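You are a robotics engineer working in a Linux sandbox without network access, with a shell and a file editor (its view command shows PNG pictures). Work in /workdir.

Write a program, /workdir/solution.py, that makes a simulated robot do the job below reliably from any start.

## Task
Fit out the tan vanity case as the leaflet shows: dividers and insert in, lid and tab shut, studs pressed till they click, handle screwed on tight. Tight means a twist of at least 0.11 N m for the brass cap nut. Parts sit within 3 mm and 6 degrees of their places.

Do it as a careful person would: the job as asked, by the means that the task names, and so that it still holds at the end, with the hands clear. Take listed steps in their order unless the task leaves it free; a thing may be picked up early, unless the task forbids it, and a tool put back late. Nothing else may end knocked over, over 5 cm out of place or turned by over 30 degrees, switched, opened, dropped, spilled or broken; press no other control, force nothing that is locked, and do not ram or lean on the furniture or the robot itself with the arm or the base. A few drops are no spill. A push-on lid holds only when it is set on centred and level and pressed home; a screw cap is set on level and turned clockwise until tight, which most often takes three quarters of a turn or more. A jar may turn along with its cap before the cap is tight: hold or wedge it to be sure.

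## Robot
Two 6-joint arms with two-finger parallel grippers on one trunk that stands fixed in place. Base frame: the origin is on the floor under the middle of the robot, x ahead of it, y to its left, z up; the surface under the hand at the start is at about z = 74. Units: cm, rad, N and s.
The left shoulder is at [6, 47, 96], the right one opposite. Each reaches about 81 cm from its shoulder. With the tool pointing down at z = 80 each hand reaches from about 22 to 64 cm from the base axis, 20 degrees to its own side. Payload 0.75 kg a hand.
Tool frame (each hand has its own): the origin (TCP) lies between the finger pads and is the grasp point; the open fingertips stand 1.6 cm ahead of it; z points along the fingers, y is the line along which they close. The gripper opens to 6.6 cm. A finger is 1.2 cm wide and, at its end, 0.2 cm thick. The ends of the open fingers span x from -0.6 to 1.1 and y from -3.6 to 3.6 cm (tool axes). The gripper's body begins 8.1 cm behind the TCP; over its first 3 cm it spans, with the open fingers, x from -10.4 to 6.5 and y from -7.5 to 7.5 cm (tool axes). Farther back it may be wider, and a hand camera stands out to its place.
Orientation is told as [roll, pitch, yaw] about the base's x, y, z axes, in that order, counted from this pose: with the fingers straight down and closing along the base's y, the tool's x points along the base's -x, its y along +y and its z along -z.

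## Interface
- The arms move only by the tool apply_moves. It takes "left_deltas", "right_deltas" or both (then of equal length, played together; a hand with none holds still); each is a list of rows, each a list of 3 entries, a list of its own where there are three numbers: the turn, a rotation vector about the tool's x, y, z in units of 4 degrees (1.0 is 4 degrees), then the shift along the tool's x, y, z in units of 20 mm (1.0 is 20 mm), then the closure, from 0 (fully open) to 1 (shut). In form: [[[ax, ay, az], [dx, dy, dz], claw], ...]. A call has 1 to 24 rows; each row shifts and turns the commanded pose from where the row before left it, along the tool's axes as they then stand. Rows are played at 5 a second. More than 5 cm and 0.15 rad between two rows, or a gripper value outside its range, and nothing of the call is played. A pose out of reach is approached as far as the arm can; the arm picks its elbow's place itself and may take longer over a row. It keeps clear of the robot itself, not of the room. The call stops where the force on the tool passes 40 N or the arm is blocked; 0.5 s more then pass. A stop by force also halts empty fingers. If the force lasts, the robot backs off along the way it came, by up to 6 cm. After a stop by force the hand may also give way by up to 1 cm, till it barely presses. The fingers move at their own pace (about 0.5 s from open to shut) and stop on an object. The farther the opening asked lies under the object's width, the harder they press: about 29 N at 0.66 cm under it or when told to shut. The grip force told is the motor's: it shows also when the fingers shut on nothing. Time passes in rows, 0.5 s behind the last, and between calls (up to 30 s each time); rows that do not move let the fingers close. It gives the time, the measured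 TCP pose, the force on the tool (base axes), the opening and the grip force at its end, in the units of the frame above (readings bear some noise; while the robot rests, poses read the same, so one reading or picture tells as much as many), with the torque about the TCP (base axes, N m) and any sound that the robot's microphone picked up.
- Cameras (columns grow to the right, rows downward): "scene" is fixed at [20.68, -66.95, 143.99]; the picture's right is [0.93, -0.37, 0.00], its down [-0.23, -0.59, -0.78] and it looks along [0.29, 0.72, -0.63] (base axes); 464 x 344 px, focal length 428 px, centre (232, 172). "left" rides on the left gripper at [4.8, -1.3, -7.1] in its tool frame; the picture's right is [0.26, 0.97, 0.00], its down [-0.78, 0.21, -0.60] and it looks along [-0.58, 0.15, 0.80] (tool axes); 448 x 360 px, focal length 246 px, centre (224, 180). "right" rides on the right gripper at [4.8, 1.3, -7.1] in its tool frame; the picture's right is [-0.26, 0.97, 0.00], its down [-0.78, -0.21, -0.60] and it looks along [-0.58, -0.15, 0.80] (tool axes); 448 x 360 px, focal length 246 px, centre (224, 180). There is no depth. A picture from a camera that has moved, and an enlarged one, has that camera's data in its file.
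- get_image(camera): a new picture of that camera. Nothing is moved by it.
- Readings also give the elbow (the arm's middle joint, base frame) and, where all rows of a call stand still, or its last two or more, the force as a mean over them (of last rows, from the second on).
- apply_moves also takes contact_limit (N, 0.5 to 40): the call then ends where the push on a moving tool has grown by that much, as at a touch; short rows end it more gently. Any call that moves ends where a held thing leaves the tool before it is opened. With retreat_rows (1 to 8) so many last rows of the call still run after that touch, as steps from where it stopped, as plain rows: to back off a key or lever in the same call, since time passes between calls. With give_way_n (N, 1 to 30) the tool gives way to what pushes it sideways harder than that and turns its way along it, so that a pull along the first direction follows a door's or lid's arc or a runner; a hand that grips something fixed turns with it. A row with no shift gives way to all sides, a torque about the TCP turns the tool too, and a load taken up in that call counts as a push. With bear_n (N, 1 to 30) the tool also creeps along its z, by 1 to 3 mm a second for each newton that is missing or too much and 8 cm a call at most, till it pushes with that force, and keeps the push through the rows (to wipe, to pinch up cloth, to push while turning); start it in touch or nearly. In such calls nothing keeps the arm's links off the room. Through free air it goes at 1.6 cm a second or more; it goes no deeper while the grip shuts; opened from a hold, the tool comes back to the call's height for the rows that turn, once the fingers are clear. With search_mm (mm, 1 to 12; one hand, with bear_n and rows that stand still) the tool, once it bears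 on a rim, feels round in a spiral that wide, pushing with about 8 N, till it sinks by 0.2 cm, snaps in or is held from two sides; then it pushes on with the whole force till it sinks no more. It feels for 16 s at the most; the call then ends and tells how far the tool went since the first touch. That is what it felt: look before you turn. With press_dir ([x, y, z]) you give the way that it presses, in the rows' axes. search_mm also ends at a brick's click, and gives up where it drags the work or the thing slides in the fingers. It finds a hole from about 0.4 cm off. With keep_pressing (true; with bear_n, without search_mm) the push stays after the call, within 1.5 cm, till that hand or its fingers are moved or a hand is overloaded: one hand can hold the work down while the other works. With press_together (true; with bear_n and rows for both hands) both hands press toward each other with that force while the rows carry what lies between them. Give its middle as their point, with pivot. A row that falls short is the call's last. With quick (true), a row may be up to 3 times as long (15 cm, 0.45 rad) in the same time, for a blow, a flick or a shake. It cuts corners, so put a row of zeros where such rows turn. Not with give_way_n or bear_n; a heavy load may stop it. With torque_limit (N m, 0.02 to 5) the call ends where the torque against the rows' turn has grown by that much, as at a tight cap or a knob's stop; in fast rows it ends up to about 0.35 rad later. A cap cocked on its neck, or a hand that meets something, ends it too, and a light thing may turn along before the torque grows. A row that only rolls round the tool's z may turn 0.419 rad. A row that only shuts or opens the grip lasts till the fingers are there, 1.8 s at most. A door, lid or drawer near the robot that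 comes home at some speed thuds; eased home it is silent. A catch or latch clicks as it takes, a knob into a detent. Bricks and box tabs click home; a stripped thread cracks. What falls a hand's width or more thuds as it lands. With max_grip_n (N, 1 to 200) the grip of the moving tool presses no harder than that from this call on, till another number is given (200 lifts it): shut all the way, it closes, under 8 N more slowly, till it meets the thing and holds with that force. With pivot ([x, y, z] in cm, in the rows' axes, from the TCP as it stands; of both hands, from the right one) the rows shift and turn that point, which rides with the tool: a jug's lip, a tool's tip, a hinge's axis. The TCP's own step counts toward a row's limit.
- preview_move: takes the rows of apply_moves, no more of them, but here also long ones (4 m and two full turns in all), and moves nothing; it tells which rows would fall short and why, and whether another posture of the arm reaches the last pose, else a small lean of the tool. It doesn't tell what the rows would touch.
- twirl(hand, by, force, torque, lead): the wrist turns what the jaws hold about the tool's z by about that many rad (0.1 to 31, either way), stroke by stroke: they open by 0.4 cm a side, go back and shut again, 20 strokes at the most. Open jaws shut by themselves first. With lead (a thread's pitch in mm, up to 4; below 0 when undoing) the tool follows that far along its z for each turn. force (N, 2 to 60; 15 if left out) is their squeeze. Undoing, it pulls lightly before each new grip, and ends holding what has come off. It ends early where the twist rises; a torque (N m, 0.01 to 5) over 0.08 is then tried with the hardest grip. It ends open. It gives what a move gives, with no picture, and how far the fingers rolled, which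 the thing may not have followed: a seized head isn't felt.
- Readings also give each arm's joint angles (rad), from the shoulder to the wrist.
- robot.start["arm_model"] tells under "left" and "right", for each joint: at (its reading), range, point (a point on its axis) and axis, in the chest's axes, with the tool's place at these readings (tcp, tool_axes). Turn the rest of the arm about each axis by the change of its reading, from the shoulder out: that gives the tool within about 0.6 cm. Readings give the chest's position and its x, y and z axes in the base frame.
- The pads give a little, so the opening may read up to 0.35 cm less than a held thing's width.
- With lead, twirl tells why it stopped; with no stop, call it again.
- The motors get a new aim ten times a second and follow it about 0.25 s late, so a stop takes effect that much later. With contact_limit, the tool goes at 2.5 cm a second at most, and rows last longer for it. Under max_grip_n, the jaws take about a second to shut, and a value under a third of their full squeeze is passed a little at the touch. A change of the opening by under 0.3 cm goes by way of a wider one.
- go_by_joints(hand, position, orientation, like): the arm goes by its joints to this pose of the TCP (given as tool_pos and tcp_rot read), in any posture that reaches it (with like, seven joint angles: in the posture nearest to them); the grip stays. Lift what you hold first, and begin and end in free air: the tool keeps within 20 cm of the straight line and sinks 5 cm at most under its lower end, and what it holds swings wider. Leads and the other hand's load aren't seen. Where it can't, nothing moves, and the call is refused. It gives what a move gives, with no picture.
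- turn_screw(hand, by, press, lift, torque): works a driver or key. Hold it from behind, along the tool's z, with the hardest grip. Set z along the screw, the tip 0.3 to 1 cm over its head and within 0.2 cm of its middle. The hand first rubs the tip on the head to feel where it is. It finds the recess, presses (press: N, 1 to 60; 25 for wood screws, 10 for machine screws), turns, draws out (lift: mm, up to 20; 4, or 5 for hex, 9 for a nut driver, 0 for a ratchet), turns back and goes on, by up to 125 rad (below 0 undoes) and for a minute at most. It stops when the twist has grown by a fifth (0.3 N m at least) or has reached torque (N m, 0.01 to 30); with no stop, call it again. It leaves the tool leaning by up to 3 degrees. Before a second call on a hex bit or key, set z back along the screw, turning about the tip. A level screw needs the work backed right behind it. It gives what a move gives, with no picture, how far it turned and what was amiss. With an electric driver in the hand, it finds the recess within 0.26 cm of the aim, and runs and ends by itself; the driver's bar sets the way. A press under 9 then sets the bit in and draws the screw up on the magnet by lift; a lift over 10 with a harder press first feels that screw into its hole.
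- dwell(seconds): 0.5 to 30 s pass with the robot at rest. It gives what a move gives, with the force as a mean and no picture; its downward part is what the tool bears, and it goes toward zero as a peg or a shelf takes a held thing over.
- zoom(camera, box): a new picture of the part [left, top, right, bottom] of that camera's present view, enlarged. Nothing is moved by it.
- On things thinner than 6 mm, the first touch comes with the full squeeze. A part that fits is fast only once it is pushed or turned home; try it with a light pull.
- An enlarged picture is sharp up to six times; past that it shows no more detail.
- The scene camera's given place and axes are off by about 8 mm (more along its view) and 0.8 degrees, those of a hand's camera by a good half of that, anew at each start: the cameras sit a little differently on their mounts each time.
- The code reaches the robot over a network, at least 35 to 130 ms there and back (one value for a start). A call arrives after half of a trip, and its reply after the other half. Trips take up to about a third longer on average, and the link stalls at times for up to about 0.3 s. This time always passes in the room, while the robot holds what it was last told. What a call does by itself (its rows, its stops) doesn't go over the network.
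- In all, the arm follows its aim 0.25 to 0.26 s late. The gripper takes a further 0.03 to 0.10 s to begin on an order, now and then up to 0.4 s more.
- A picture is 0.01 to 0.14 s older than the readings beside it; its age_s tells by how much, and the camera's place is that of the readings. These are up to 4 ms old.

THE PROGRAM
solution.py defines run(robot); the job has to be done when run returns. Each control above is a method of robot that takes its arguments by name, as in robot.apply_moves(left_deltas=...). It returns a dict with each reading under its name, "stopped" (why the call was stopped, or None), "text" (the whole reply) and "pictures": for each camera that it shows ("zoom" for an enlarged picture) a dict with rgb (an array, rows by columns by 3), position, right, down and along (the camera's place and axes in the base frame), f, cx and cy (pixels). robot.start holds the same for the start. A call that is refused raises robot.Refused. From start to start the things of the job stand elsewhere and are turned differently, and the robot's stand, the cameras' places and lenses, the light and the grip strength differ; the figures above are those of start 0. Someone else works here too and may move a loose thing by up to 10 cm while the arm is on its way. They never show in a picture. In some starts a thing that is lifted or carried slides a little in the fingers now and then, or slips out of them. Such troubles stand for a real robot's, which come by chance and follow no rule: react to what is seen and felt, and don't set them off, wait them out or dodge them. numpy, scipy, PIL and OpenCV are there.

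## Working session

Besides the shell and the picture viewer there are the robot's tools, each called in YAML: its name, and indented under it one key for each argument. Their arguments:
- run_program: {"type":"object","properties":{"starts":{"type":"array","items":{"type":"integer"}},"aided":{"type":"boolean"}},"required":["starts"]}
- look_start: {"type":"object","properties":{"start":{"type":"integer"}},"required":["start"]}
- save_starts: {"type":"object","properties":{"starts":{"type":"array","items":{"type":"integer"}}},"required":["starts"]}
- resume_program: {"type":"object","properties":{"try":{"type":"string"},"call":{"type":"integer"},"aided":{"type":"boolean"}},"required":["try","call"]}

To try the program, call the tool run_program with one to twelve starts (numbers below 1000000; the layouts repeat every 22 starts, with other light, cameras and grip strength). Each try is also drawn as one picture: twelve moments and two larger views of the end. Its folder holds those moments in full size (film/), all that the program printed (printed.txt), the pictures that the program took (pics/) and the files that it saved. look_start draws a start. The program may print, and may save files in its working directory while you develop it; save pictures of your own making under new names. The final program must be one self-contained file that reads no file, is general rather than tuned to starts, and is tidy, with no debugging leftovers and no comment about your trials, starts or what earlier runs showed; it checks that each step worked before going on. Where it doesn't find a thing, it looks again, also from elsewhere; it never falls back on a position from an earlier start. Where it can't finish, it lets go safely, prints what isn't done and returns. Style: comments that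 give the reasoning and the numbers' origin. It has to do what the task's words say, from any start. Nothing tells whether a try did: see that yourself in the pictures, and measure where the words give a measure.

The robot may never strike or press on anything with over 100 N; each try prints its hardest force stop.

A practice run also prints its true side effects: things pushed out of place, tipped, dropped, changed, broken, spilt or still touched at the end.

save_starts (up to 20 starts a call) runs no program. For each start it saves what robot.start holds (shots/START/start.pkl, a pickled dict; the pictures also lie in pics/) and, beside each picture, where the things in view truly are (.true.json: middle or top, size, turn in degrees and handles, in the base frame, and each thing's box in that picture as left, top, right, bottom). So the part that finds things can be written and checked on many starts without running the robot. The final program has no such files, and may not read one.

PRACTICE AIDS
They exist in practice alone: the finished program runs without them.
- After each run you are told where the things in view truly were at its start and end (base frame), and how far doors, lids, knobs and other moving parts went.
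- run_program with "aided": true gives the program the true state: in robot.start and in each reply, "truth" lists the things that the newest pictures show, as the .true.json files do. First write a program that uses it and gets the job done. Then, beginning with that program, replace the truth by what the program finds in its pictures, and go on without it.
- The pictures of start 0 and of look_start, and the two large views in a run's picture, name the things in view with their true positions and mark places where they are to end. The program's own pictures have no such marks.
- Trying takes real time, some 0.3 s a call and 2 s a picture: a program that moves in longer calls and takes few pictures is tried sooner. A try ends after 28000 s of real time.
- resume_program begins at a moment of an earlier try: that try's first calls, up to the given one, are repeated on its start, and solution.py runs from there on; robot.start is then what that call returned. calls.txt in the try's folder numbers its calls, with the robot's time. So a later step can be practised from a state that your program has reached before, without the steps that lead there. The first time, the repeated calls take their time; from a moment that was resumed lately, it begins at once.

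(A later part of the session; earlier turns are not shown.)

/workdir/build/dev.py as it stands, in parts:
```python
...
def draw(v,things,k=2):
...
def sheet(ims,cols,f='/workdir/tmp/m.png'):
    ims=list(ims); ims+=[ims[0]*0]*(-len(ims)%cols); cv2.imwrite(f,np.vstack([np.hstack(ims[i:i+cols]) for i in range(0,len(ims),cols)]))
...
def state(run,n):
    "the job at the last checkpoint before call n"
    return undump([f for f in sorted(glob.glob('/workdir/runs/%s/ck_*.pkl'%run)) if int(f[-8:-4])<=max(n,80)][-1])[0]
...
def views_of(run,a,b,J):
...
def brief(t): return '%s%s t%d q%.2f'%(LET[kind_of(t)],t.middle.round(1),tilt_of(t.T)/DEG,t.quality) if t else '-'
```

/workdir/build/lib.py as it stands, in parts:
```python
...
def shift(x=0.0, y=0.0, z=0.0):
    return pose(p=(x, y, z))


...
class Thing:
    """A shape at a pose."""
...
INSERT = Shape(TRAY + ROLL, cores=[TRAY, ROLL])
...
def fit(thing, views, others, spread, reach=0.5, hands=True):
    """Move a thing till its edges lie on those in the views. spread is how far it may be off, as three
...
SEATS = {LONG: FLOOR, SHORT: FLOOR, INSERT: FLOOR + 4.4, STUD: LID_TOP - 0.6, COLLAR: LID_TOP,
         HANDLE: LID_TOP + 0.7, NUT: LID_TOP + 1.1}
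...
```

```bash
cd /workdir; cat build/dev.py; cat src/45_kit.py src/50_fit.py
```

```text
import sys,os,glob,pickle,time,json
sys.path.insert(0,'/workdir/build')
import lib
from lib import *
np.set_printoptions(precision=2,suppress=True,linewidth=200)
lib.note=lambda *a:None
def TP(x,y,z,yaw=0,pit=0,rol=0): return pose(rz(yaw*DEG)@ry(pit*DEG)@rx(rol*DEG)@DOWN,[x,y,z])
class Stub: pass
def load(d,arms=None):
    "views of a run, with the arms given or fresh ones"
    d='/workdir/runs/'+d; log=pickle.load(open(d+'/log.pkl','rb'))
    if arms is None:
        R=Stub(); R.start=log[0][2]; arms=[Arm(R,h) for h in('left','right')]
        for A in arms: A.robot=None
    fs=sorted((f for f in glob.glob(d+'/pics/*.png') if int(os.path.basename(f).split('_')[0])>0),key=lambda f:int(os.path.basename(f).split('_')[0]))
    fs=fs[len(fs)-sum(bool(r['pictures']) for n,k,r in log[1:]):]
    V=[];i=0
    for n,k,r in log:
        if 'left_tool_pos' in r:
            for A in arms: A.read(r)
        if r['pictures'] and n!='start':
            f=fs[i]; i+=1
            if k['camera']=='scene': continue
            p=dict(list(r['pictures'].values())[0]); p['rgb']=cv2.imread(f)[...,::-1].copy()
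            v=View(arms[k['camera']=='right'],p); v.file=f; v.n=int(os.path.basename(f).split('_')[0]); v.truth=r.get('truth'); V.append(v)
    return arms,V,log
def survey(d,fresh=False):
    f='/workdir/tmp/sv_%s.pkl'%d
    if os.path.exists(f) and not fresh: return pickle.load(open(f,'rb'))
    arms,V,log=load(d); V=[v for v in V[:38] if v.f<300]
    for A in arms: A.white=table_colour([v for v in V if v.arm is A])
    X=calibrate(arms,V); tr={}
    for n,k,r in log:
        for t in r.get('truth') or []: tr[(t['name'],)+tuple(np.round(t['centre']))]=t
    out=(arms,V,X,list(tr.values())); pickle.dump(out,open(f,'wb')); return out
RUNS=['025_start%d'%s for s in(0,1,2,6,7,8,9,10)]+['004_start3','004_start5','031_start4','031_start11']
STAND = Shape([block((-5, 5), (-3.6, 3.6), (0, 0.6), WOOD)]+ [block((-3.5, 3.5), (y - 0.25, y + 0.25), (0.6, 2), WOOD) for y in (-2.7, -1.7, 1.7, 2.7)])
def true_things(tr,case=OPEN):
    K={'vanity case':(case,3.9,0),'long divider':(LONG,2.2,0),'short divider':(SHORT,2.2,0),'insert':(INSERT,1.3,0),'leather handle':(HANDLE,1.5,0),'collar':(COLLAR,.35,0),'cap nut':(NUT,1,0),'corner stud':(STUD,.85,0),'divider stand':(STAND,1,90)}
    out=[]
    for t in tr:
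        for k,(s,h,a) in K.items():
            if t['name'].endswith(k):
                th=Thing(s,pose(rz(((t.get('yaw') or 0)+a)*DEG),np.array(t['centre'])-[0,0,h])); th.name=k; th.tilt=t.get('tilt') or 0; out.append(th)
    return out
def draw(v,things,k=2):
    im=cv2.resize(v.rgb[...,::-1],None,fx=k,fy=k,interpolation=cv2.INTER_CUBIC); im=np.clip(im*(150/v.arm.white.max()),0,255).astype(np.uint8); al=things+fingers_in(v)
    for th in al:
        e=th.shape.edges; P=moved(th.T,e[:,0]); r=P-v.camera[:3,3]; f=np.einsum('nkj,nj->nk',e[:,2:]@th.T[:3,:3].T,r)
        m=((f[:,0]*f[:,1]<0)|(th.shape.kinds<0))&v.holds(v.project(P))
        if not m.any(): continue
        d,_,_=cast(v.camera[:3,3],unit(r[m]),al)
        for u in v.project(P[m][d>norm(r[m])-0.15]): cv2.circle(im,tuple(np.round(((u+.5)*k-.5)*16).astype(int).tolist()),14,(0,255,0),-1,cv2.LINE_AA,4)
    cv2.putText(im,str(getattr(v,'n','')),(3,14),0,.5,(0,255,255)); return im
def sheet(ims,cols,f='/workdir/tmp/m.png'):
    ims=list(ims); ims+=[ims[0]*0]*(-len(ims)%cols); cv2.imwrite(f,np.vstack([np.hstack(ims[i:i+cols]) for i in range(0,len(ims),cols)]))
def tune(make,p0,sets,names=None,iters=4,reach=0.3,sig=0.15):
    """Fit shape parameters. sets: list of (thing, views, others, spread, hands). Edge points are assumed to keep to their plane."""
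    p=np.array(p0,float)
    for it in range(iters):
        sh=make(p); alt=[make(p+0.02*e) for e in np.eye(len(p))]; H=np.eye(len(p))/sig**2; g=-(p-p0)/sig**2; Q=[]
        for t,views,others,spread,hands in sets:
            t.shape=sh; Q.append(fit(t,views,others,spread,reach,hands)); A=[];B=[];r=[];w=[]
            for v in views:
                o=[x for x in others if x is not t]+fingers_in(v)*hands; s=Scan(t,v,o,reach)
                if len(s.points)<4: continue
                m=s.peaks*np.exp(-.5*(s.places*s.step/max(s.scale*reach/(it+1.5),1.2))**2); b=m.argmax(1); rows=np.arange(len(b))
                u=v.project(moved(t.T,s.points)); cols=[]
                for a in [sh]+alt:
                    P=moved(t.T,a.edges[:,0]); f=np.einsum('nkj,nj->nk',a.edges[:,2:]@t.T[:3,:3].T,P-v.camera[:3,3]); k=(f[:,0]*f[:,1]<0)|(a.kinds<0)
                    d=norm(s.points[:,None]-a.edges[k,0][None]); j=d.argmin(1); cols.append(np.clip(((v.project(P[k][j])-u)*s.normals).sum(1)/s.step/0.02,-2*s.scale/s.step,2*s.scale/s.step))
                A.append(np.array(cols[1:]).T); B.append(s.motion); r.append(s.places[rows,b]); w.append(m[rows,b]/np.hypot(.5,.025*s.scale/s.step)**2/4)
            if not A: continue
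            A,B,r,w=np.vstack(A),np.vstack(B),np.concatenate(r),np.concatenate(w)
            Bi=inv(B.T@(B*w[:,None])+np.diag(np.array(spread,float)**-2)); AB=A.T@(B*w[:,None])
            H+=A.T@(A*w[:,None])-AB@Bi@AB.T; g+=A.T@(w*r)-AB@Bi@(B.T@(w*r))
        p=p+np.linalg.solve(H,g); print('q %.3f'%np.mean(Q),np.round(p,3).tolist())
    print('sd',np.round(np.sqrt(np.diag(inv(H))),3).tolist())
    for t,*_ in sets: t.shape=make(p)
    return p
def crop(v,p,h=3.5):
    u=v.project(p); s=v.f/v.local(p)[2]*h*2/150
    im=cv2.warpAffine(v.rgb[...,::-1],np.array([[s,0,u[0]-75*s],[0,s,u[1]-75*s]]),(150,150),flags=cv2.INTER_CUBIC|cv2.WARP_INVERSE_MAP); return np.clip(im*(150/v.arm.white.max()),0,255).astype(np.uint8)
def mosaic(V,k=5):
    g=np.stack(np.meshgrid(np.arange(ROOM[0,0],ROOM[1,0],1/k)-.4,np.arange(ROOM[0,1],ROOM[1,1],1/k)-.4,[74.],indexing='ij'),-1)[:,:,0]; o=[]
    for v in V:
        u=v.project(g); im=cv2.remap(v.rgb/v.arm.white,u.astype(np.float32),None,1); im[~v.holds(u)|(im.max(2)<.35)]=np.nan; o.append(im)
    import warnings; warnings.simplefilter('ignore')
    return np.clip(np.nan_to_num(np.nanmedian(o,0))[...,::-1]*150,0,255).astype(np.uint8)

from harness import dump,undump,LET
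def replay(run,h='left'):
    "per call: (index, aim, q, reply)"
    log=pickle.load(open('/workdir/runs/%s/log.pkl'%run,'rb')); R=Stub(); R.start=log[0][2]; A=Arm(R,h); out={}
    for i,(n,k,r) in enumerate(log):
        if n!='apply_moves': continue
        for a,t,c in k.get(h+'_deltas',[]): A.command=A.command@pose(turn(np.array(a)*4*DEG),np.array(t)*2)
        A.read(r)
        if r['stopped']: A.resync()
        out[i]=(A.unchain(A.command),A.q.copy(),r)
    return A,out
def topmap(J,k=6,extra=()):
    b=J.bench; im=np.full(b.heights.shape+(3,),200,np.uint8); im[b.bare>0]=255; im[b.heights>0]=(150,200,230); im[b.heights>2]=np.clip(200-b.heights[b.heights>2,None]*8,0,255)
    im=cv2.resize(im,None,fx=k,fy=k,interpolation=cv2.INTER_NEAREST); C={TAN:(40,100,180),CREAM:(150,220,220),WINE:(40,20,130),BRASS:(0,170,200),WOOD:(60,120,140),DARK:(0,0,0)}
    px=lambda P:np.int32((P[...,[1,0]]-ROOM[0,[1,0]]+.5)*k)
    for t in list(b.things)+list(extra):
        for p in t.shape.pieces: cv2.polylines(im,[cv2.convexHull(px(moved(t.T,p.corners)))],True,C[p.material],1)
        if t.shape in BRASSES: cv2.putText(im,LET[t.shape],tuple((px(t.middle)+6).tolist()),0,.4,(255,0,0))
    for y in range(-50,61,10): cv2.putText(im,str(y),tuple(px(np.array([18,y-1])).tolist()),0,.35,(0,0,0))
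    for x in range(20,75,10): cv2.putText(im,str(x),tuple(px(np.array([x+.7,-58])).tolist()),0,.35,(0,0,0))
    return im
def state(run,n):
    "the job at the last checkpoint before call n"
    return undump([f for f in sorted(glob.glob('/workdir/runs/%s/ck_*.pkl'%run)) if int(f[-8:-4])<=max(n,80)][-1])[0]
_logs={}
def views_of(run,a,b,J):
    "views of the calls a..b, through J's calibration"
    d='/workdir/runs/'+run
    if run not in _logs: _logs.clear(); _logs[run]=pickle.load(open(d+'/log.pkl','rb'))
    log=_logs[run]; fs=sorted((f for f in glob.glob(d+'/pics/*.png') if int(os.path.basename(f).split('_')[0])>0),key=lambda f:int(os.path.basename(f).split('_')[0]))
    idx=[i for i,(n,k,r) in enumerate(log) if i and r['pictures']]; V=[]
    for i,f in zip(idx,fs[len(fs)-len(idx):]):
        if a<=i<=b:
            n,k,r=log[i]; A=J.arms[k['camera']=='right']; A.read(next(x[2] for x in log[i::-1] if 'left_tool_pos' in x[2]))
            v=View(A,dict(list(r['pictures'].values())[0],rgb=cv2.imread(f)[...,::-1].copy())); v.n=i; v.truth=r.get('truth'); V.append(v)
    return V
def notes(run,word):
    return [(int(l.split()[0][1:]),l) for l in open('/workdir/runs/%s/out.txt'%run) if l[0]=='#' and l.split()[2]==word]
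def brief(t): return '%s%s t%d q%.2f'%(LET[kind_of(t)],t.middle.round(1),tilt_of(t.T)/DEG,t.quality) if t else '-'


# The kit, as measured in enlarged pictures. Each part's origin is the middle of its underside, and x runs
# along it. The case's hinge is on its +y side.
RIM, LID_TOP, POST_TOP = 7.8, 9.2, 11.2
HOLES = [(x, y) for x in (-7.5, 7.5) for y in (-4.1, 4.1)]
POSTS = [(-6.0, 0.0), (6.0, 0.0)]
HINGE, TAB_HINGE = shift(0, 5.625, RIM), shift(0, -5.74, 8.81)
LID_OPEN, TAB_OPEN = 101.7 * DEG, 85 * DEG
BODY = Shape(tray(8.95, 5.47, (0, 7.9), 0.5, 0.5, TAN, 0.24) + [block((-8.26, 8.26), (-4.75, 4.75), (0.5, 0.53), CREAM)]
             + [block((-8.31, 8.31), (s * 4.94, s * 4.97), (0.84, 7.57), CREAM) for s in (-1, 1)]
             + [block((s * 8.42, s * 8.45), (-4.85, 4.85), (0.84, 7.57), CREAM) for s in (-1, 1)])
BARE_LID = Shape([block((-8.97, 8.97), (-5.52, 5.52), (RIM, LID_TOP), TAN, 0.1),
                  block((-6.8, 6.8), (-3.55, 3.55), (RIM - 0.03, RIM), CREAM)], [(SEAM, frame(8.5, 5.0, LID_TOP))])
POST = Shape([turned([(0.3, LID_TOP), (0.3, POST_TOP - 0.15), (0.2, POST_TOP)], BRASS, sides=16)])
LID = BARE_LID.plus(POST, shift(*POSTS[0])).plus(POST, shift(*POSTS[1]))
TAB = Shape([Piece([(x, y, z) for y in (-5.9, -5.58) for x, z in
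                    [(-1.46, 8.85), (1.46, 8.85), *ring(1.46, 0, 0, 6.06, 12)[6:, :2]]], WINE)])
LONG = Shape([block((s * 0.26, s * 8.4), (-0.2, 0.2), (0, 4.4), WINE) for s in (-1, 1)]
             + [block((-0.3, 0.3), (-0.2, 0.2), (0, 2.15), WINE)])
SHORT = Shape([block((s * 0.26, s * 4.9), (-0.2, 0.2), (0, 4.4), WINE) for s in (-1, 1)]
              + [block((-0.3, 0.3), (-0.2, 0.2), (2.25, 4.4), WINE)])
TRAY, ROLL = tray(8.3, 4.8, (0, 2.2), 0.4, 0.4, CREAM, 0.15), [block((-0.66, 0.66), (-4.45, 4.45), (0.3, 2.6), WINE, 0.15)]
INSERT = Shape(TRAY + ROLL, cores=[TRAY, ROLL])
ARCH = [(-5.0, 0.22), (-4.3, 0.22), (-2.57, 2.65), (2.57, 2.65), (4.3, 0.22), (5.0, 0.22)]   # the strap's core
STRAP = [(y * s, z * t) for y, z in ((0.76, 0.06), (0.4, 0.22)) for s in (-1, 1) for t in (-1, 1)]
HANDLE = Shape([turned([(1.29, 0), (1.29, 0.38)], WINE, *at) for at in POSTS]
               + [Piece([(x, y, z + up) for x, z in ends for y, up in STRAP], WINE) for ends in zip(ARCH, ARCH[1:])],
               [(CREASE, ring(0.375, 0.38, *at, sides=8)) for at in POSTS])
COLLAR = Shape([turned([(1.4, 0), (1.4, 0.7)], BRASS, sides=32)],
               [(CREASE, ring(radius, z)) for radius in (0.37, 1.4) for z in (0, 0.7)])
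NUT = Shape([turned([(0.88, 0)] + dome(0.88, 1.3, 2.0), BRASS)], [(CREASE, ring(radius, 0)) for radius in (0.32, 0.88)])
HEAD = Shape([turned([(0.69, 0.6)] + dome(0.69, 1.36, 1.68), BRASS)], [(CREASE, ring(0.69, z)) for z in (0.6, 1.36)])
PIN = Shape([turned([(0.11, 0), (0.17, 0.1), (0.175, 0.3), (0.17, 0.6)], BRASS, sides=12)])
STUD = HEAD.plus(PIN)
BRASSES = [STUD, NUT, COLLAR]
NAMES = {LONG: "long divider", SHORT: "short divider", INSERT: "insert", STUD: "stud", COLLAR: "collar",
         HANDLE: "handle", NUT: "cap nut"}
# A divider with its seat in the stand, which hides all but its upper 3 cm.
SEAT = Shape([block((-5, 5), (-1.4, 1.4), (-0.6, 0), WOOD)]
             + [block((-3.5, 3.5), (s * 0.25, s * 0.75), (0, 1.4), WOOD) for s in (-1, 1)])
STOOD = {divider: Shape(divider.pieces + SEAT.pieces, cores=[[block((-end, end), (-0.2, 0.2), (1.4, 4.4), WINE)]])
         for divider, end in ((LONG, 8.4), (SHORT, 4.9))}
# A finger's end in the fingertips' frame, on the +y side and shut.
FINGER = [(x, y, z) for xs, ys, z in (((-0.52, 0.52), (0, 0.13), 0), ((-2.8, 2.3), (0.65, 3.0), -6.6),
                                      ((-2.8, 2.3), (0.65, 3.4), -9)) for x in xs for y in ys]
FINGERS = [Shape([Piece(np.multiply(FINGER, [1, s, 1]), DARK)]) for s in (1, -1)]


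def hinged(hinge, angle):
    return hinge @ pose(rx(-angle)) @ inv(hinge)


def case_shape(lid, tab):
    return BODY.plus(LID.plus(TAB, hinged(TAB_HINGE, tab)), hinged(HINGE, lid))


OPEN, AJAR, SHUT = case_shape(LID_OPEN, TAB_OPEN), case_shape(0, TAB_OPEN), case_shape(0, 0)
TABLESS = BODY.plus(LID)
BULK = Shape([block((-9, 9), (-5.5, 5.5), (0, LID_TOP), TAN)])        # plain stand-ins for quick tests of clearance
OPEN_BULK = Shape([block((-9, 9), (-5.5, 5.5), (0, RIM), TAN)]).plus(
    LID.plus(TAB, hinged(TAB_HINGE, TAB_OPEN)), hinged(HINGE, LID_OPEN))
CASE_FLOOR = np.mgrid[-9:9.1:1.5, -5.5:5.6:1.375, 0:1].reshape(3, -1).T
NAMES[OPEN] = "case"


def fingers_at(T, gap):
    return [Thing(finger, T @ shift(y=s * gap / 2)) for finger, s in zip(FINGERS, (1, -1))]


def fingers_in(view):
    """The two fingers of the hand whose camera took a view."""
    return fingers_at(view.camera @ inv(view.arm.mount) @ view.arm.fingers, view.gap)


# ---------------------------------------------------------------- fitting shapes to pictures

# Hue (degrees), saturation and brightness of the materials once the table counts as white. Each is told
# by where its range begins to hold, holds fully, begins to fade and has faded.
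ANY = (-999, -998, 998, 999)
PALETTE = [(TAN, (11, 15, 23.5, 26), (0.2, 0.33, 0.82, 0.95), ANY),
           (CREAM, (27, 32, 41, 48), (0.1, 0.18, 0.47, 0.6), (0.2, 0.35, 9, 10)),
           (WINE, (-35, -18, 9, 17), (0.15, 0.28, 2, 3), ANY),
           (BRASS, (31, 34, 50, 62), (0.33, 0.5, 2, 3), ANY),
           (BRASS, (20, 25, 50, 62), (0.7, 0.8, 2, 3), ANY),        # where it mirrors wood or leather
           (WOOD, (23, 26, 31.5, 34), (0.25, 0.38, 0.68, 0.8), ANY),
           (DARK, ANY, (-2, -1, 0.3, 0.5), (-2, -1, 0.3, 0.45)),
           (GREY, ANY, (-2, -1, 0.1, 0.18), (0.3, 0.42, 9, 10))]
HSV_STEPS = [(np.arange(256) * 1.5 + 180) % 360 - 180, np.arange(256) / 255, np.arange(256) / 128]
LIKENESS = np.float32([[np.interp(steps, ranges[k], (0, 1, 1, 0)) for _, *ranges in PALETTE]
                       for k, steps in enumerate(HSV_STEPS)])


def materials(colours):
    """How much each colour of a white-balanced picture looks like each material, from 0 to 1."""
    hsv = cv2.split(cv2.convertScaleAbs(cv2.cvtColor(colours, cv2.COLOR_RGB2HSV) * np.float32([1 / 1.5, 255, 128])))
    out = np.zeros((GREY + 1,) + colours.shape[:2], np.float32)
    for k, (material, *_) in enumerate(PALETTE):
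        hue, saturation, value = [cv2.LUT(channel, table) for channel, table in zip(hsv, LIKENESS[:, k])]
        out[material] = np.maximum(out[material], hue * saturation * value)
    return np.moveaxis(out, 0, 2)


def outline(thing, view, others, most=260):
    """The points of a thing's outlines and lines that a view should show: where they are in the thing,
    their pixels, their outward normals in the picture, and the materials inside and outside."""
    edges, inside, eye = thing.shape.edges, thing.shape.kinds, view.camera[:3, 3]
    points = moved(thing.T, edges[:, 0])
    along, first, second = np.swapaxes(edges[:, 1:] @ thing.T[:3, :3].T, 0, 1)
    sight = points - eye
    rim = (first * sight).sum(1) * (second * sight).sum(1) < 0        # one face toward the eye, one away
    index = np.flatnonzero((rim | (inside < 0)) & view.holds(view.project(points)) & (view.local(points)[:, 2] > 3))
    index = index[np.linspace(0, len(index) - 1, min(len(index), 2 * most)).astype(int)]
    pixels, far, inside = view.project(points[index]), norm(sight[index]), inside[index]
    out = np.cross(along[index], sight[index])
    out *= np.where((out * (first + second)[index]).sum(1) < 0, -1, 1)[:, None]
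    normals = unit((out @ view.camera[:3, :3])[:, :2])
    probes = pixels + np.multiply.outer([-1.5, -0.2, 0.4, 2.5], normals)
    depth, material, number = [a.reshape(4, -1) for a in cast(eye, view.rays(probes).reshape(-1, 3), [thing] + others)]
    inside = np.where((inside == BRASS) & (material == BRASS).all(0) & (depth[3] > far + 0.15), CREASE, inside)
    shows = (number[:2] == 0).all(0) & np.where(
        inside < 0, depth[1] > far - 0.1,
        (material[:2] == inside).all(0) & (material[2:] != inside).all(0) & (depth[2:] > far - 0.5).all(0))
    return edges[index[shows], 0], pixels[shows], normals[shows], inside[shows], material[3, shows]


class Scan:
    """Short lines across a thing's expected edges in one view, and how edge-like each place on them is."""
    HALF = 10

    def __init__(self, thing, view, others, reach):
        self.points, pixels, self.normals, inside, outside = outline(thing, view, others)
        if len(pixels) < 4:
            return
        local = view.local(moved(thing.T, self.points))
        self.scale = view.f / np.median(local[:, 2])                 # pixels to the cm
        self.step = max(reach * self.scale / self.HALF, 0.8)
        places = pixels[:, None] + self.normals[:, None] * self.step * np.arange(-self.HALF - 3, self.HALF + 4)[:, None]
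        aside = self.normals[:, None] @ [[0, 1], [-1, 0]]
        picture = view.rgb / view.arm.white
        colours = sum(cv2.remap(picture, (places + s * aside).astype(np.float32), None, cv2.INTER_LINEAR,
                                borderMode=cv2.BORDER_REPLICATE) for s in (-1, 0, 1)) / 3

        def at(values, offset):
            return values[:, 3 + offset:values.shape[1] - 3 + offset]

        like, rows = materials(colours), np.arange(len(pixels))
        own, beyond = like[rows, :, inside], like[rows, :, outside]
        beyond = np.where(outside[:, None] < 0, 1 - own, np.maximum(beyond, 0.5 * (1 - own)))
        fitting = np.maximum(at(own, -1), at(own, -2)) * np.maximum(at(beyond, 2), at(beyond, 3))
        fitting[inside < 0] = 0.7
        change = norm(at(colours, 1) - at(colours, -1))
        # A seam is a pale thread: it stands out most in blue.
        blue, wide = ndimage.uniform_filter1d(colours[..., 2], 3), 2 + (0.1 * self.scale > 2.5 * self.step)
        thread = 3 * (at(blue, 0) - np.maximum(at(blue, wide), at(blue, -wide)))
        change[inside == SEAM] = np.maximum(thread, 0)[inside == SEAM]
        contrast = (change / (at(colours, 0).mean(2) + 0.15)) ** 2
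        self.score = contrast / (contrast + 0.15 ** 2) * (0.1 + 0.9 * fitting)
        before, after = np.roll(change, 1, 1), np.roll(change, -1, 1)
        self.peaks = np.where((change >= before) & (change > after), self.score, 0)
        self.peaks[:, [0, -1]] = 0
        between = np.clip((after - before) / (2 * np.maximum(2 * change - before - after, 1e-6)), -0.5, 0.5)
        self.places = np.arange(-self.HALF, self.HALF + 1) + between
        # How many steps each point moves along its line as the thing shifts or turns about its middle.
        pull = np.c_[self.normals, -(self.normals * local[:, :2]).sum(1) / local[:, 2]] * view.f / local[:, 2:]
        pull = pull @ view.camera[:3, :3].T @ thing.T[:3, :3] / self.step
        self.motion = np.c_[pull, np.cross(self.points - thing.shape.middle, pull)]


def fit(thing, views, others, spread, reach=0.5, hands=True):
    """Move a thing till its edges lie on those in the views. spread is how far it may be off, as three
    shifts and three turns along its own axes; reach how far to look for the edges. Returns the share of
    its edges that were found, from 0 to 1."""
    middle, spread, total = shift(*thing.shape.middle), np.array(spread, float), np.zeros(6)
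    chance = np.random.default_rng(0).normal(size=(400, 6)) * np.linspace(0, 1.2, 400)[:, None]
    others = [other for other in others if other is not thing]
    for stage, span in enumerate([reach, reach / 2, min(reach / 4, 0.15), 0.08]):
        scans = [Scan(thing, view, others + fingers_in(view) * hands, span) for view in views]
        scans = [scan for scan in scans if len(scan.points) > 3]
        if not scans:
            return 0.0
        # Each view may also be shifted a little as a whole: the calibration is good to about 0.3 mm.
        J = np.c_[np.vstack([scan.motion for scan in scans]),
                  linalg.block_diag(*[scan.normals * scan.scale / scan.step for scan in scans])]
        firmness = np.r_[spread, [0.03] * 2 * len(scans)] ** -2
        places, peaks = np.vstack([scan.places for scan in scans]), np.vstack([scan.peaks for scan in scans])
        # The shapes are good to about 0.25 mm and an edge is found to half a step.
        error = np.concatenate([np.full(len(s.points), np.hypot(0.5, 0.025 * s.scale / s.step)) for s in scans])
        x, rows = np.zeros(J.shape[1]), np.arange(len(J))
        if stage == 0:                # many poses are tried first, so as not to settle on a neighbouring edge
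            trials = chance * np.minimum(spread, np.repeat([reach, reach / thing.shape.radius], 3) / 1.5)
            score = ndimage.gaussian_filter1d(np.pad(np.vstack([s.score for s in scans]), [(0, 0), (3, 3)]), 1.2)
            lands = np.clip(np.rint(J[:, :6] @ trials.T) + Scan.HALF + 3, 0, score.shape[1] - 1).astype(int)
            x[:6] = trials[score[rows[:, None], lands].sum(0).argmax()]
        for leeway in (4, 3, 2.2, 1.8, 1.5, 1.5):
            miss = places - (J @ x)[:, None]
            match = peaks * np.exp(-0.5 * (miss / (leeway * error[:, None])) ** 2)
            best = match.argmax(1)
            miss, match = miss[rows, best], match[rows, best]
            weight = match / (2 * error) ** 2             # neighbouring points err alike, so each counts less
            H = J.T @ (J * weight[:, None]) + np.diag(firmness)
            x += np.linalg.solve(H, J.T @ (weight * miss) - firmness * np.r_[total + x[:6], x[6:]])
        thing.T, total = thing.T @ middle @ twist(x[:6]) @ inv(middle), total + x[:6]
    return match.sum() / (len(match) + 3)
```

```bash
cd /workdir/build; ls ../runs/044_start61 | head -30; python - <<'E'
from dev import *
J=state('044_start61',250)
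V=views_of('044_start61',244,250,J)
print([v.n for v in V])
J2=state('044_start61',296)
c=J2.case; print(c.T[:3,3])
print([brief(t) for t in J2.bench.things if t.shape is INSERT])
ins=Thing(INSERT,c.T@shift(z=SEATS[INSERT]))
q=fit(c,V,[ins],[.2,.2,.04,.002,.002,.01]); ins.T=c.T@shift(z=SEATS[INSERT])
sheet([draw(v,t,2) for t in ([],[ins,c]) for v in V],len(V))
E
```

```text
calls.txt
ck_0074.pkl
ck_0101.pkl
ck_0179.pkl
ck_0219.pkl
ck_0593.pkl
film
film.png
hold_0116.pkl
hold_0122.pkl
hold_0132.pkl
hold_0158.pkl
hold_0164.pkl
hold_0172.pkl
hold_0196.pkl
hold_0203.pkl
hold_0211.pkl
hold_0232.pkl
hold_0240.pkl
hold_0243.pkl
hold_0313.pkl
hold_0321.pkl
hold_0324.pkl
hold_0385.pkl
hold_0392.pkl
hold_0395.pkl
hold_0460.pkl
hold_0467.pkl
hold_0470.pkl
hold_0537.pkl
[248, 250]
[45.13 17.28 74.08]
['In[29.7  6.7 75.4] t0 q0.68']
```

View /workdir/tmp/m.png

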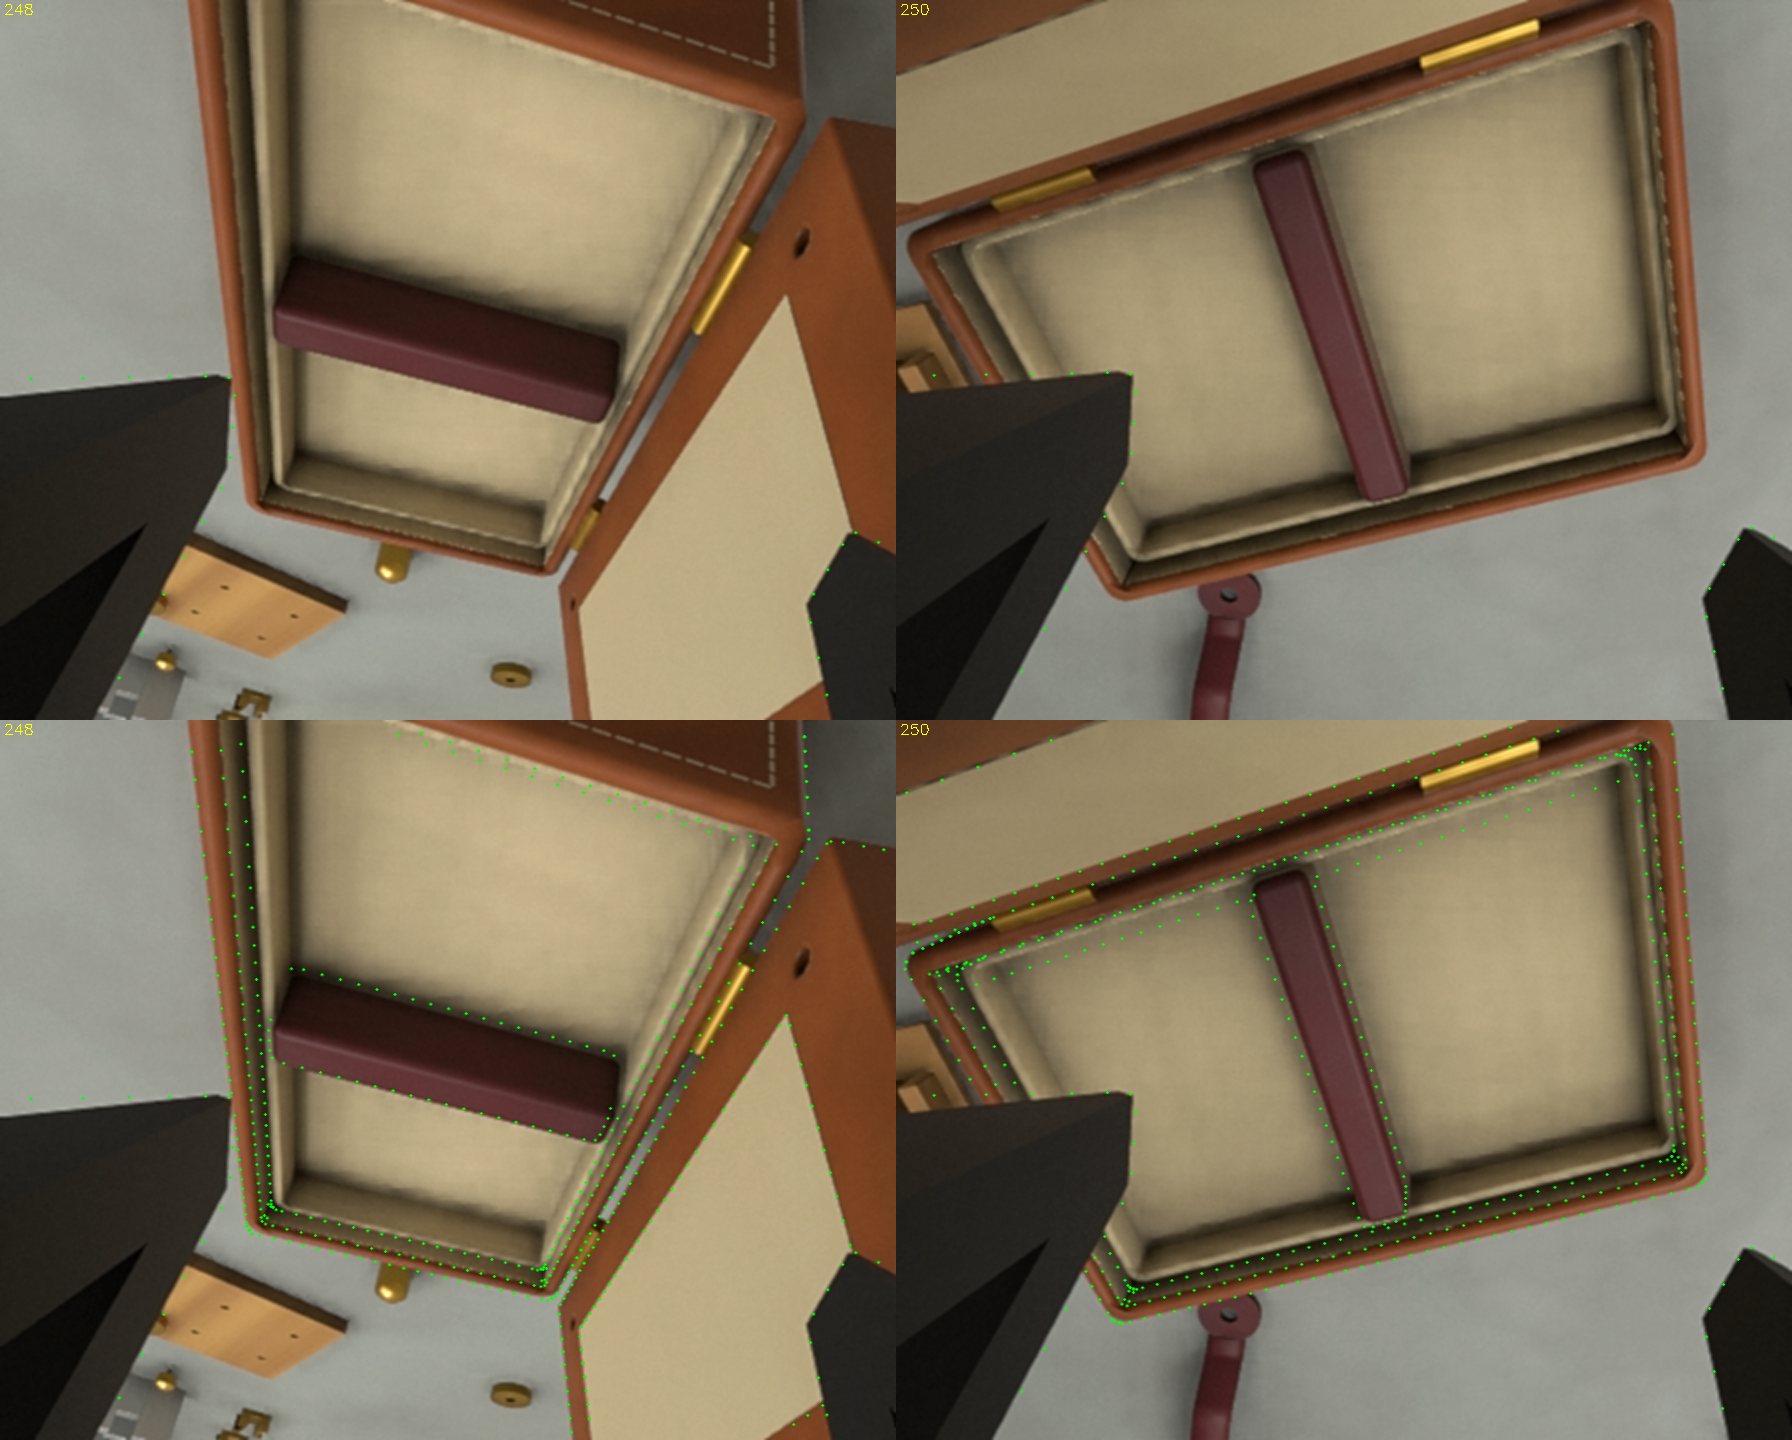

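```bash
cd /workdir; grep -h "sits" runs/0{33,37,44}_*/out.txt | grep " In\[" | sed 's/  */ /g' | awk '{print}' | cut -c1-120 | grep -v "y-71" | head -50
```

```text
#246 392s sits [0.5 0.47] [0.11 0.02 0.19] 6.13 In[50.82 27.53 80.24] y-167.1 t6
#255 408s sits [0.52 0.53 0.55] [1.35 0.32 0.51] 3.24 In[50.73 27.5 80.25] y-167.6 t3
#607 1042s sits [0.05 0.16 0.18 0.04] [-0.63 2.32 7.74] 1.37 In[38.93 9.14 80.97] y84.7 t1
#272 486s sits [0.47 0.46] [0.36 -0.63 -0.88] 2.43 In[44.39 18.17 80.16] y-1.0 t2
#206 332s sits [0.48 0.46] [-1.31 -0.8 -0.17] 2.38 In[40.11 15.93 80.2] y96.9 t2
#230 382s sits [0.75 0.75] [0.17 -0.4 -0.73] 3.09 In[43.64 14.8 80.17] y-0.3 t3
#210 348s sits [0.49 0.49] [0.97 0.71 -0.63] 0.36 In[43.58 17.45 80.2] y108.9 t0
#193 308s sits [0.6 0.61] [0.94 1.39 -0.55] 4.42 In[42.92 24.97 80.17] y-93.0 t4
#238 394s sits [0.62 0.56] [0.26 -0.32 0.8] 4.42 In[32.59 13.82 80.25] y1.0 t4
#237 387s sits [0.78 0.78] [-0.35 0.3 -0.66] 0.53 In[44.51 15.92 80.21] y-179.5 t1
#237 377s sits [0.71 0.72] [-0.3 0.92 -0.1] 0.48 In[48.35 27.05 80.2] y-157.2 t0
#234 388s sits [0.48 0.49] [-1.21 -1.13 0.85] 0.94 In[34.03 25.5 80.3] y-84.7 t1
#235 419s sits [0.45 0.44] [1.06 1.89 -0.71] 0.90 In[51.6 34.07 80.18] y-83.5 t1
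#247 440s sits [0.49 0.51] [0.25 -0.69 -0.63] 0.97 In[51.32 34.11 80.19] y-83.4 t1
#205 353s sits [0.52 0.43] [-1.18 0.64 -1.2] 6.13 In[48.51 27.97 80.12] y120.0 t6
#219 381s sits [0.44 0.44 0.52] [-0.59 1.28 -1.01] 6.24 In[48.43 28.02 80.18] y119.5 t6
#233 408s sits [0.43 0.44 0.51] [-0.82 1.87 -0.9] 5.97 In[48.4 27.94 80.17] y119.8 t6
#245 432s sits [0.49 0.47 0.52] [0.45 1.05 -0.94] 3.13 In[48.44 28.08 80.18] y119.8 t3
#209 352s sits [0.48 0.5] [-0.73 -0.48 0.02] 5.25 In[50.4 35.65 80.29] y-168.4 t5
#221 374s sits [0.57 0.57 0.58] [-1.37 -1.11 0.43] 6.18 In[50.47 35.67 80.35] y-168.4 t6
#233 394s sits [0.59 0.58 0.6] [-1.12 -1.41 -0.42] 4.44 In[50.45 35.7 80.24] y-168.2 t4
#230 391s sits [0.56 0.58] [0.05 0.98 -0.2] 0.15 In[28.37 17.62 80.15] y95.8 t0
#208 338s sits [0.7 0.69] [0.08 -0.57 -0.43] 6.21 In[48.27 24.17 80.21] y1.1 t6
#220 357s sits [0.48 0.48 0.45] [0.2 -0.31 -0.45] 0.77 In[48.29 24.18 80.15] y0.8 t1
#205 338s sits [0.72 0.71] [0.17 0.79 -1.04] 3.90 In[46.3 21.98 80.07] y-23.2 t4
#230 377s sits [0.47 0.48] [-1 -1.25 0.2] 1.25 In[47.87 29.11 80.28] y-36.1 t1
#228 379s sits [0.49 0.49] [-0.61 -0.69 -0.61] 1.79 In[36.26 20.12 80.19] y-24.5 t2
#184 308s sits [0.59 0.48] [0.54 -0.29 -0.36] 2.97 In[43.5 23.35 80.16] y-93.7 t3
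#228 392s sits [0.41 0.41] [-0.69 -0.73 -0.18] 0.70 In[34.14 31.63 80.29] y-84.1 t1
#210 348s sits [0.63 0.63] [-0.44 -0.49 -0.44] 1.53 In[38.52 9.95 80.15] y85.7 t2
#242 440s sits [0.46 0.46] [0.9 -0.81 -0.77] 0.36 In[44.37 18.23 80.17] y-1.4 t0
#206 338s sits [0.48 0.48] [1.27 1.08 0.23] 1.75 In[52.17 33.67 80.3] y-84.4 t2
#253 447s sits [0.48 0.49] [-0.8 -0.91 -0.01] 2.13 In[43.53 14.82 80.21] y-0.4 t2
#183 308s sits [0.45 0.57] [-1.48 0.78 -0.67] 2.23 In[42.69 25.25 80.14] y-93.6 t2
#230 380s sits [0.43 0.43] [-1.07 -0.97 -0.58] 2.91 In[41.92 15.57 80.15] y96.8 t3
#228 368s sits [0.48 0.52] [-0.15 1.49 -0.28] 5.05 In[44.39 16.01 80.31] y-168.4 t5
#240 389s sits [0.51 0.5 0.49] [1.65 0.2 -0.84] 0.48 In[44.26 16.15 80.31] y-168.2 t0
#236 394s sits [0.59 0.62] [2.09 0.77 1.29] 4.16 In[48.53 27.09 80.23] y23.9 t4
#249 416s sits [0.58 0.6 0.59] [1.41 1.34 0.35] 4.24 In[48.4 27.19 80.2] y24.0 t4
```

```bash
cd /workdir; cat src/40_shapes.py src/20_view.py
```

```text
# ---------------------------------------------------------------- shapes

TAN, CREAM, WINE, BRASS, WOOD, DARK, GREY = range(7)      # materials, which pictures tell apart by colour
NOTHING, CREASE, SEAM = -1, -2, -3                        # no material, and two kinds of line on a surface


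class Piece:
    """A convex solid of one material."""

    def __init__(self, corners, material):
        hull = ConvexHull(corners)
        self.corners, self.material = hull.points[hull.vertices], material
        self.planes = np.unique(hull.equations.round(5), axis=0)
        self.middle = (self.corners.min(0) + self.corners.max(0)) / 2
        self.radius = norm(self.corners - self.middle).max()
        edges = []                    # points on the edges, each with the edge's direction and both faces' normals
        for (face, corner), other in np.ndenumerate(hull.neighbors):
            normals = hull.equations[[face, other], :3]
            if face < other and normals[0] @ normals[1] < 0.9999:
                a, b = hull.points[np.delete(hull.simplices[face], corner)]
                edges += [[p, unit(b - a), *normals] for p in dots(a, b)]
        self.edges = np.array(edges)

    def distance(self, points):
        """Negative inside; a little short of the truth off the edges."""
        return (self.planes[:, :3] @ points.T + self.planes[:, 3:]).max(0)

    def hit(self, origin, rays):
        """How far each ray goes till it enters the piece."""
        slope = rays @ self.planes[:, :3].T + 1e-12
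        way = -(self.planes[:, :3] @ origin + self.planes[:, 3]) / slope
        enter, leave = np.where(slope < 0, way, 0).max(1), np.where(slope > 0, way, np.inf).min(1)
        return np.where(enter < leave, enter, np.inf)


class Shape:
    """A rigid body of convex pieces, with lines (kind, points) that show on its surface. Its cores are
    the parts of it that are searched for, each by its own colours."""

    def __init__(self, pieces, lines=(), cores=()):
        self.pieces, self.lines, self.cores = pieces, list(lines), [Shape(core) for core in cores] or [self]
        self.corners = np.vstack([piece.corners for piece in pieces])
        self.middle = (self.corners.min(0) + self.corners.max(0)) / 2
        self.radius = norm(self.corners - self.middle).max()
        edges = [edge for piece in pieces for edge in piece.edges]
        kinds = [piece.material for piece in pieces for _ in piece.edges]
        for kind, line in lines:
            edges += [[p, unit(b - a), UP, UP] for a, b in zip(line, line[1:]) for p in dots(a, b, 0.3)]
            kinds += [kind] * (len(edges) - len(kinds))
        bare = self.distance(np.array(edges)[:, 0]) > -0.02
        self.edges, self.kinds = np.array(edges)[bare], np.array(kinds)[bare]
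        self.skin = thinned(self.edges[:, 0], int(12 + 7 * self.radius))      # stands for it in tests of clearance

    def distance(self, points):
        return np.min([piece.distance(points) for piece in self.pieces], 0)

    def layer(self, inner, outer, count):
        """Evenly spread points whose distance from the shape is between inner and outer."""
        low, high = self.corners.min(0) - outer, self.corners.max(0) + outer
        points = np.random.default_rng(0).uniform(low, high, (20000, 3))
        distance = self.distance(points)
        return thinned(points[(distance > inner) & (distance < outer)][:2000], count)

    def plus(self, other, T=np.eye(4)):
        """This shape joined with another that stands at T."""
        return Shape(self.pieces + [Piece(moved(T, piece.corners), piece.material) for piece in other.pieces],
                     self.lines + [(kind, moved(T, line)) for kind, line in other.lines])


class Thing:
    """A shape at a pose."""
    quality = 0.0                     # how well pictures last bore that out, from 0 to 1
    troubles = 0                      # how often it could not be taken

    def __init__(self, shape, T):
        self.shape, self.T = shape, T

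    @property
    def middle(self):
        return moved(self.T, [self.shape.middle])[0]

    def distance(self, points, far=3.0):
        """Distance from each point, but far at the most."""
        out, local = np.full(points.shape[:-1], far), moved(inv(self.T), points)
        near = (abs(local - self.shape.middle) < np.ptp(self.shape.corners, axis=0) / 2 + far).all(-1)
        if near.any():
            out[near] = np.minimum(self.shape.distance(local[near]), far)
        return out


def cast(origin, rays, things):
    """Distance and material of what each ray meets first, and its number among the things."""
    depth, found = np.full(len(rays), np.inf), np.full((len(rays), 2), NOTHING)
    for number, thing in enumerate(things):
        start, ways = moved(inv(thing.T), [origin])[0], rays @ thing.T[:3, :3]
        for piece in thing.shape.pieces:
            to = piece.middle - start
            near = np.flatnonzero((ways @ to) ** 2 > to @ to - piece.radius ** 2)
            if len(near):
                hit = piece.hit(start, ways[near])
                first = hit < depth[near]
                depth[near[first]], found[near[first]] = hit[first], (piece.material, number)
    return depth, found[:, 0], found[:, 1]


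def thinned(points, count):
    """So many of the points, each the farthest from those before it."""
    chosen, gaps = [], norm(points - points.mean(0)) + 1e3
    for _ in range(min(count, len(points))):
        chosen.append(gaps.argmax())
        gaps = np.minimum(gaps, norm(points - points[chosen[-1]]))
    return points[chosen]


def dots(a, b, spacing=0.5):
    count = int(norm(b - a) / spacing) + 1
    return a + np.outer(np.arange(0.5, count), b - a) / count


def block(x, y, z, material, bevel=0.0):
    """A box between the given bounds, with its edges cut back by bevel."""
    bounds = np.sort([x, y, z])
    signs = np.array(list(itertools.product((-1, 1), repeat=3)))
    halves = np.diff(bounds)[:, 0] / 2 - bevel * (1 - np.eye(3))
    return Piece((bounds.mean(1) + signs[:, None] * halves).reshape(-1, 3), material)


def ring(radius, z, x=0.0, y=0.0, sides=24):
    angle = np.linspace(0, 2 * np.pi, sides + 1)
    return np.c_[x + radius * np.cos(angle), y + radius * np.sin(angle), np.full(sides + 1, z)]


def turned(profile, material, x=0.0, y=0.0, sides=24):
    """A solid of revolution through the (radius, z) points of a profile."""
    return Piece(np.vstack([ring(radius, z, x, y, sides)[1:] for radius, z in profile]), material)


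def dome(radius, foot, top):
    return [(radius * np.cos(a * DEG), foot + (top - foot) * np.sin(a * DEG)) for a in (0, 25, 50, 70, 88)]


def frame(x, y, z):
    return np.array([[x, y, z], [-x, y, z], [-x, -y, z], [x, -y, z], [x, y, z]], float)


def tray(x, y, z, wall, floor, material, bevel=0.0):
    """The five pieces of an open box with half sizes x and y."""
    return [block((-x, x), (-y, y), (z[0], z[0] + floor), material, bevel)] + [
        piece for s in (-1, 1) for piece in (block((s * x, s * (x - wall)), (-y, y), z, material, bevel),
                                             block((-x, x), (s * y, s * (y - wall)), z, material, bevel))]


# ---------------------------------------------------------------- pictures

class View:
    """A picture from a hand's camera, with the arm's state as it was taken."""

    def __init__(self, arm, picture):
        self.arm, self.gap, self.rgb, self.f = arm, arm.gap, picture["rgb"], picture["f"]
        self.centre = np.array([picture["cx"], picture["cy"]]) - 0.5      # pixel 0 has its middle at 0
        self.size = np.array(self.rgb.shape[1::-1])
        # A picture tells the camera's axes to four decimals, finer than any other reading.
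        self.q = arm.q = arm.blend(arm.q, told_camera(picture) @ inv(arm.told_mount), 5e-3, 0.2e-3)
        self.camera = arm.tcp(self.q) @ arm.mount

    def local(self, points):
        return (points - self.camera[:3, 3]) @ self.camera[:3, :3]

    def project(self, points):
        p = self.local(points)
        return p[..., :2] / np.maximum(p[..., 2:], 0.1) * self.f + self.centre

    def rays(self, pixels):
        slopes = (pixels - self.centre) / self.f
        return unit(np.concatenate([slopes, np.ones_like(slopes[..., :1])], -1) @ self.camera[:3, :3].T)

    def holds(self, pixels, border=3):
        return ((pixels > border) & (pixels < self.size - 1 - border)).all(-1)


def snap(arm, place=None, width=None):
    """A view from a hand; if asked, enlarged so as to show width cm round a place."""
    if place is not None:
        lens = arm.robot.start["pictures"][arm.name]
        size = np.array(lens["rgb"].shape[1::-1])
        x, y, depth = moved(inv(arm.tcp(arm.q) @ arm.mount), [place])[0]
        span = size * max(lens["f"] * width / max(depth, 1) / size[0], 0.2)
        if span[0] < 0.9 * size[0]:
            corner = np.clip(lens["f"] * np.array([x, y]) / depth + (size - span) / 2, 0, size - span)
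            box = np.r_[corner, corner + span].round().astype(int).tolist()
            return View(arm, arm.robot.zoom(camera=arm.name, box=box)["pictures"]["zoom"])
    return View(arm, arm.robot.get_image(camera=arm.name)["pictures"][arm.name])


def table_colour(views):
    """The colour of the lit table in one camera's views: the commonest tint where the table must be."""
    pixels = np.mgrid[0:views[0].size[0]:5, 0:views[0].size[1] // 3:5].reshape(2, -1).T      # clear of the fingers
    colours = []
    for view in views:
        rays, eye = view.rays(pixels), view.camera[:3, 3]
        ground = eye + rays * (TABLE - eye[2]) / rays[:, 2:]
        u, v = pixels[(abs(ground[:, 0] - 42) < 16) & (abs(ground[:, 1]) < 42)].T
        colours.append(cv2.blur(view.rgb, (3, 3))[v, u] + 1.0)
    colours = np.vstack(colours)
    tint = np.diff(np.log(colours))
    trials = tint[norm(tint) < 0.45][::50]
    commonest = max(trials, key=lambda trial: (norm(tint[::5] - trial) < 0.05).sum())
    return np.percentile(colours[norm(tint - commonest) < 0.05], 60, axis=0).astype(np.float32)
```

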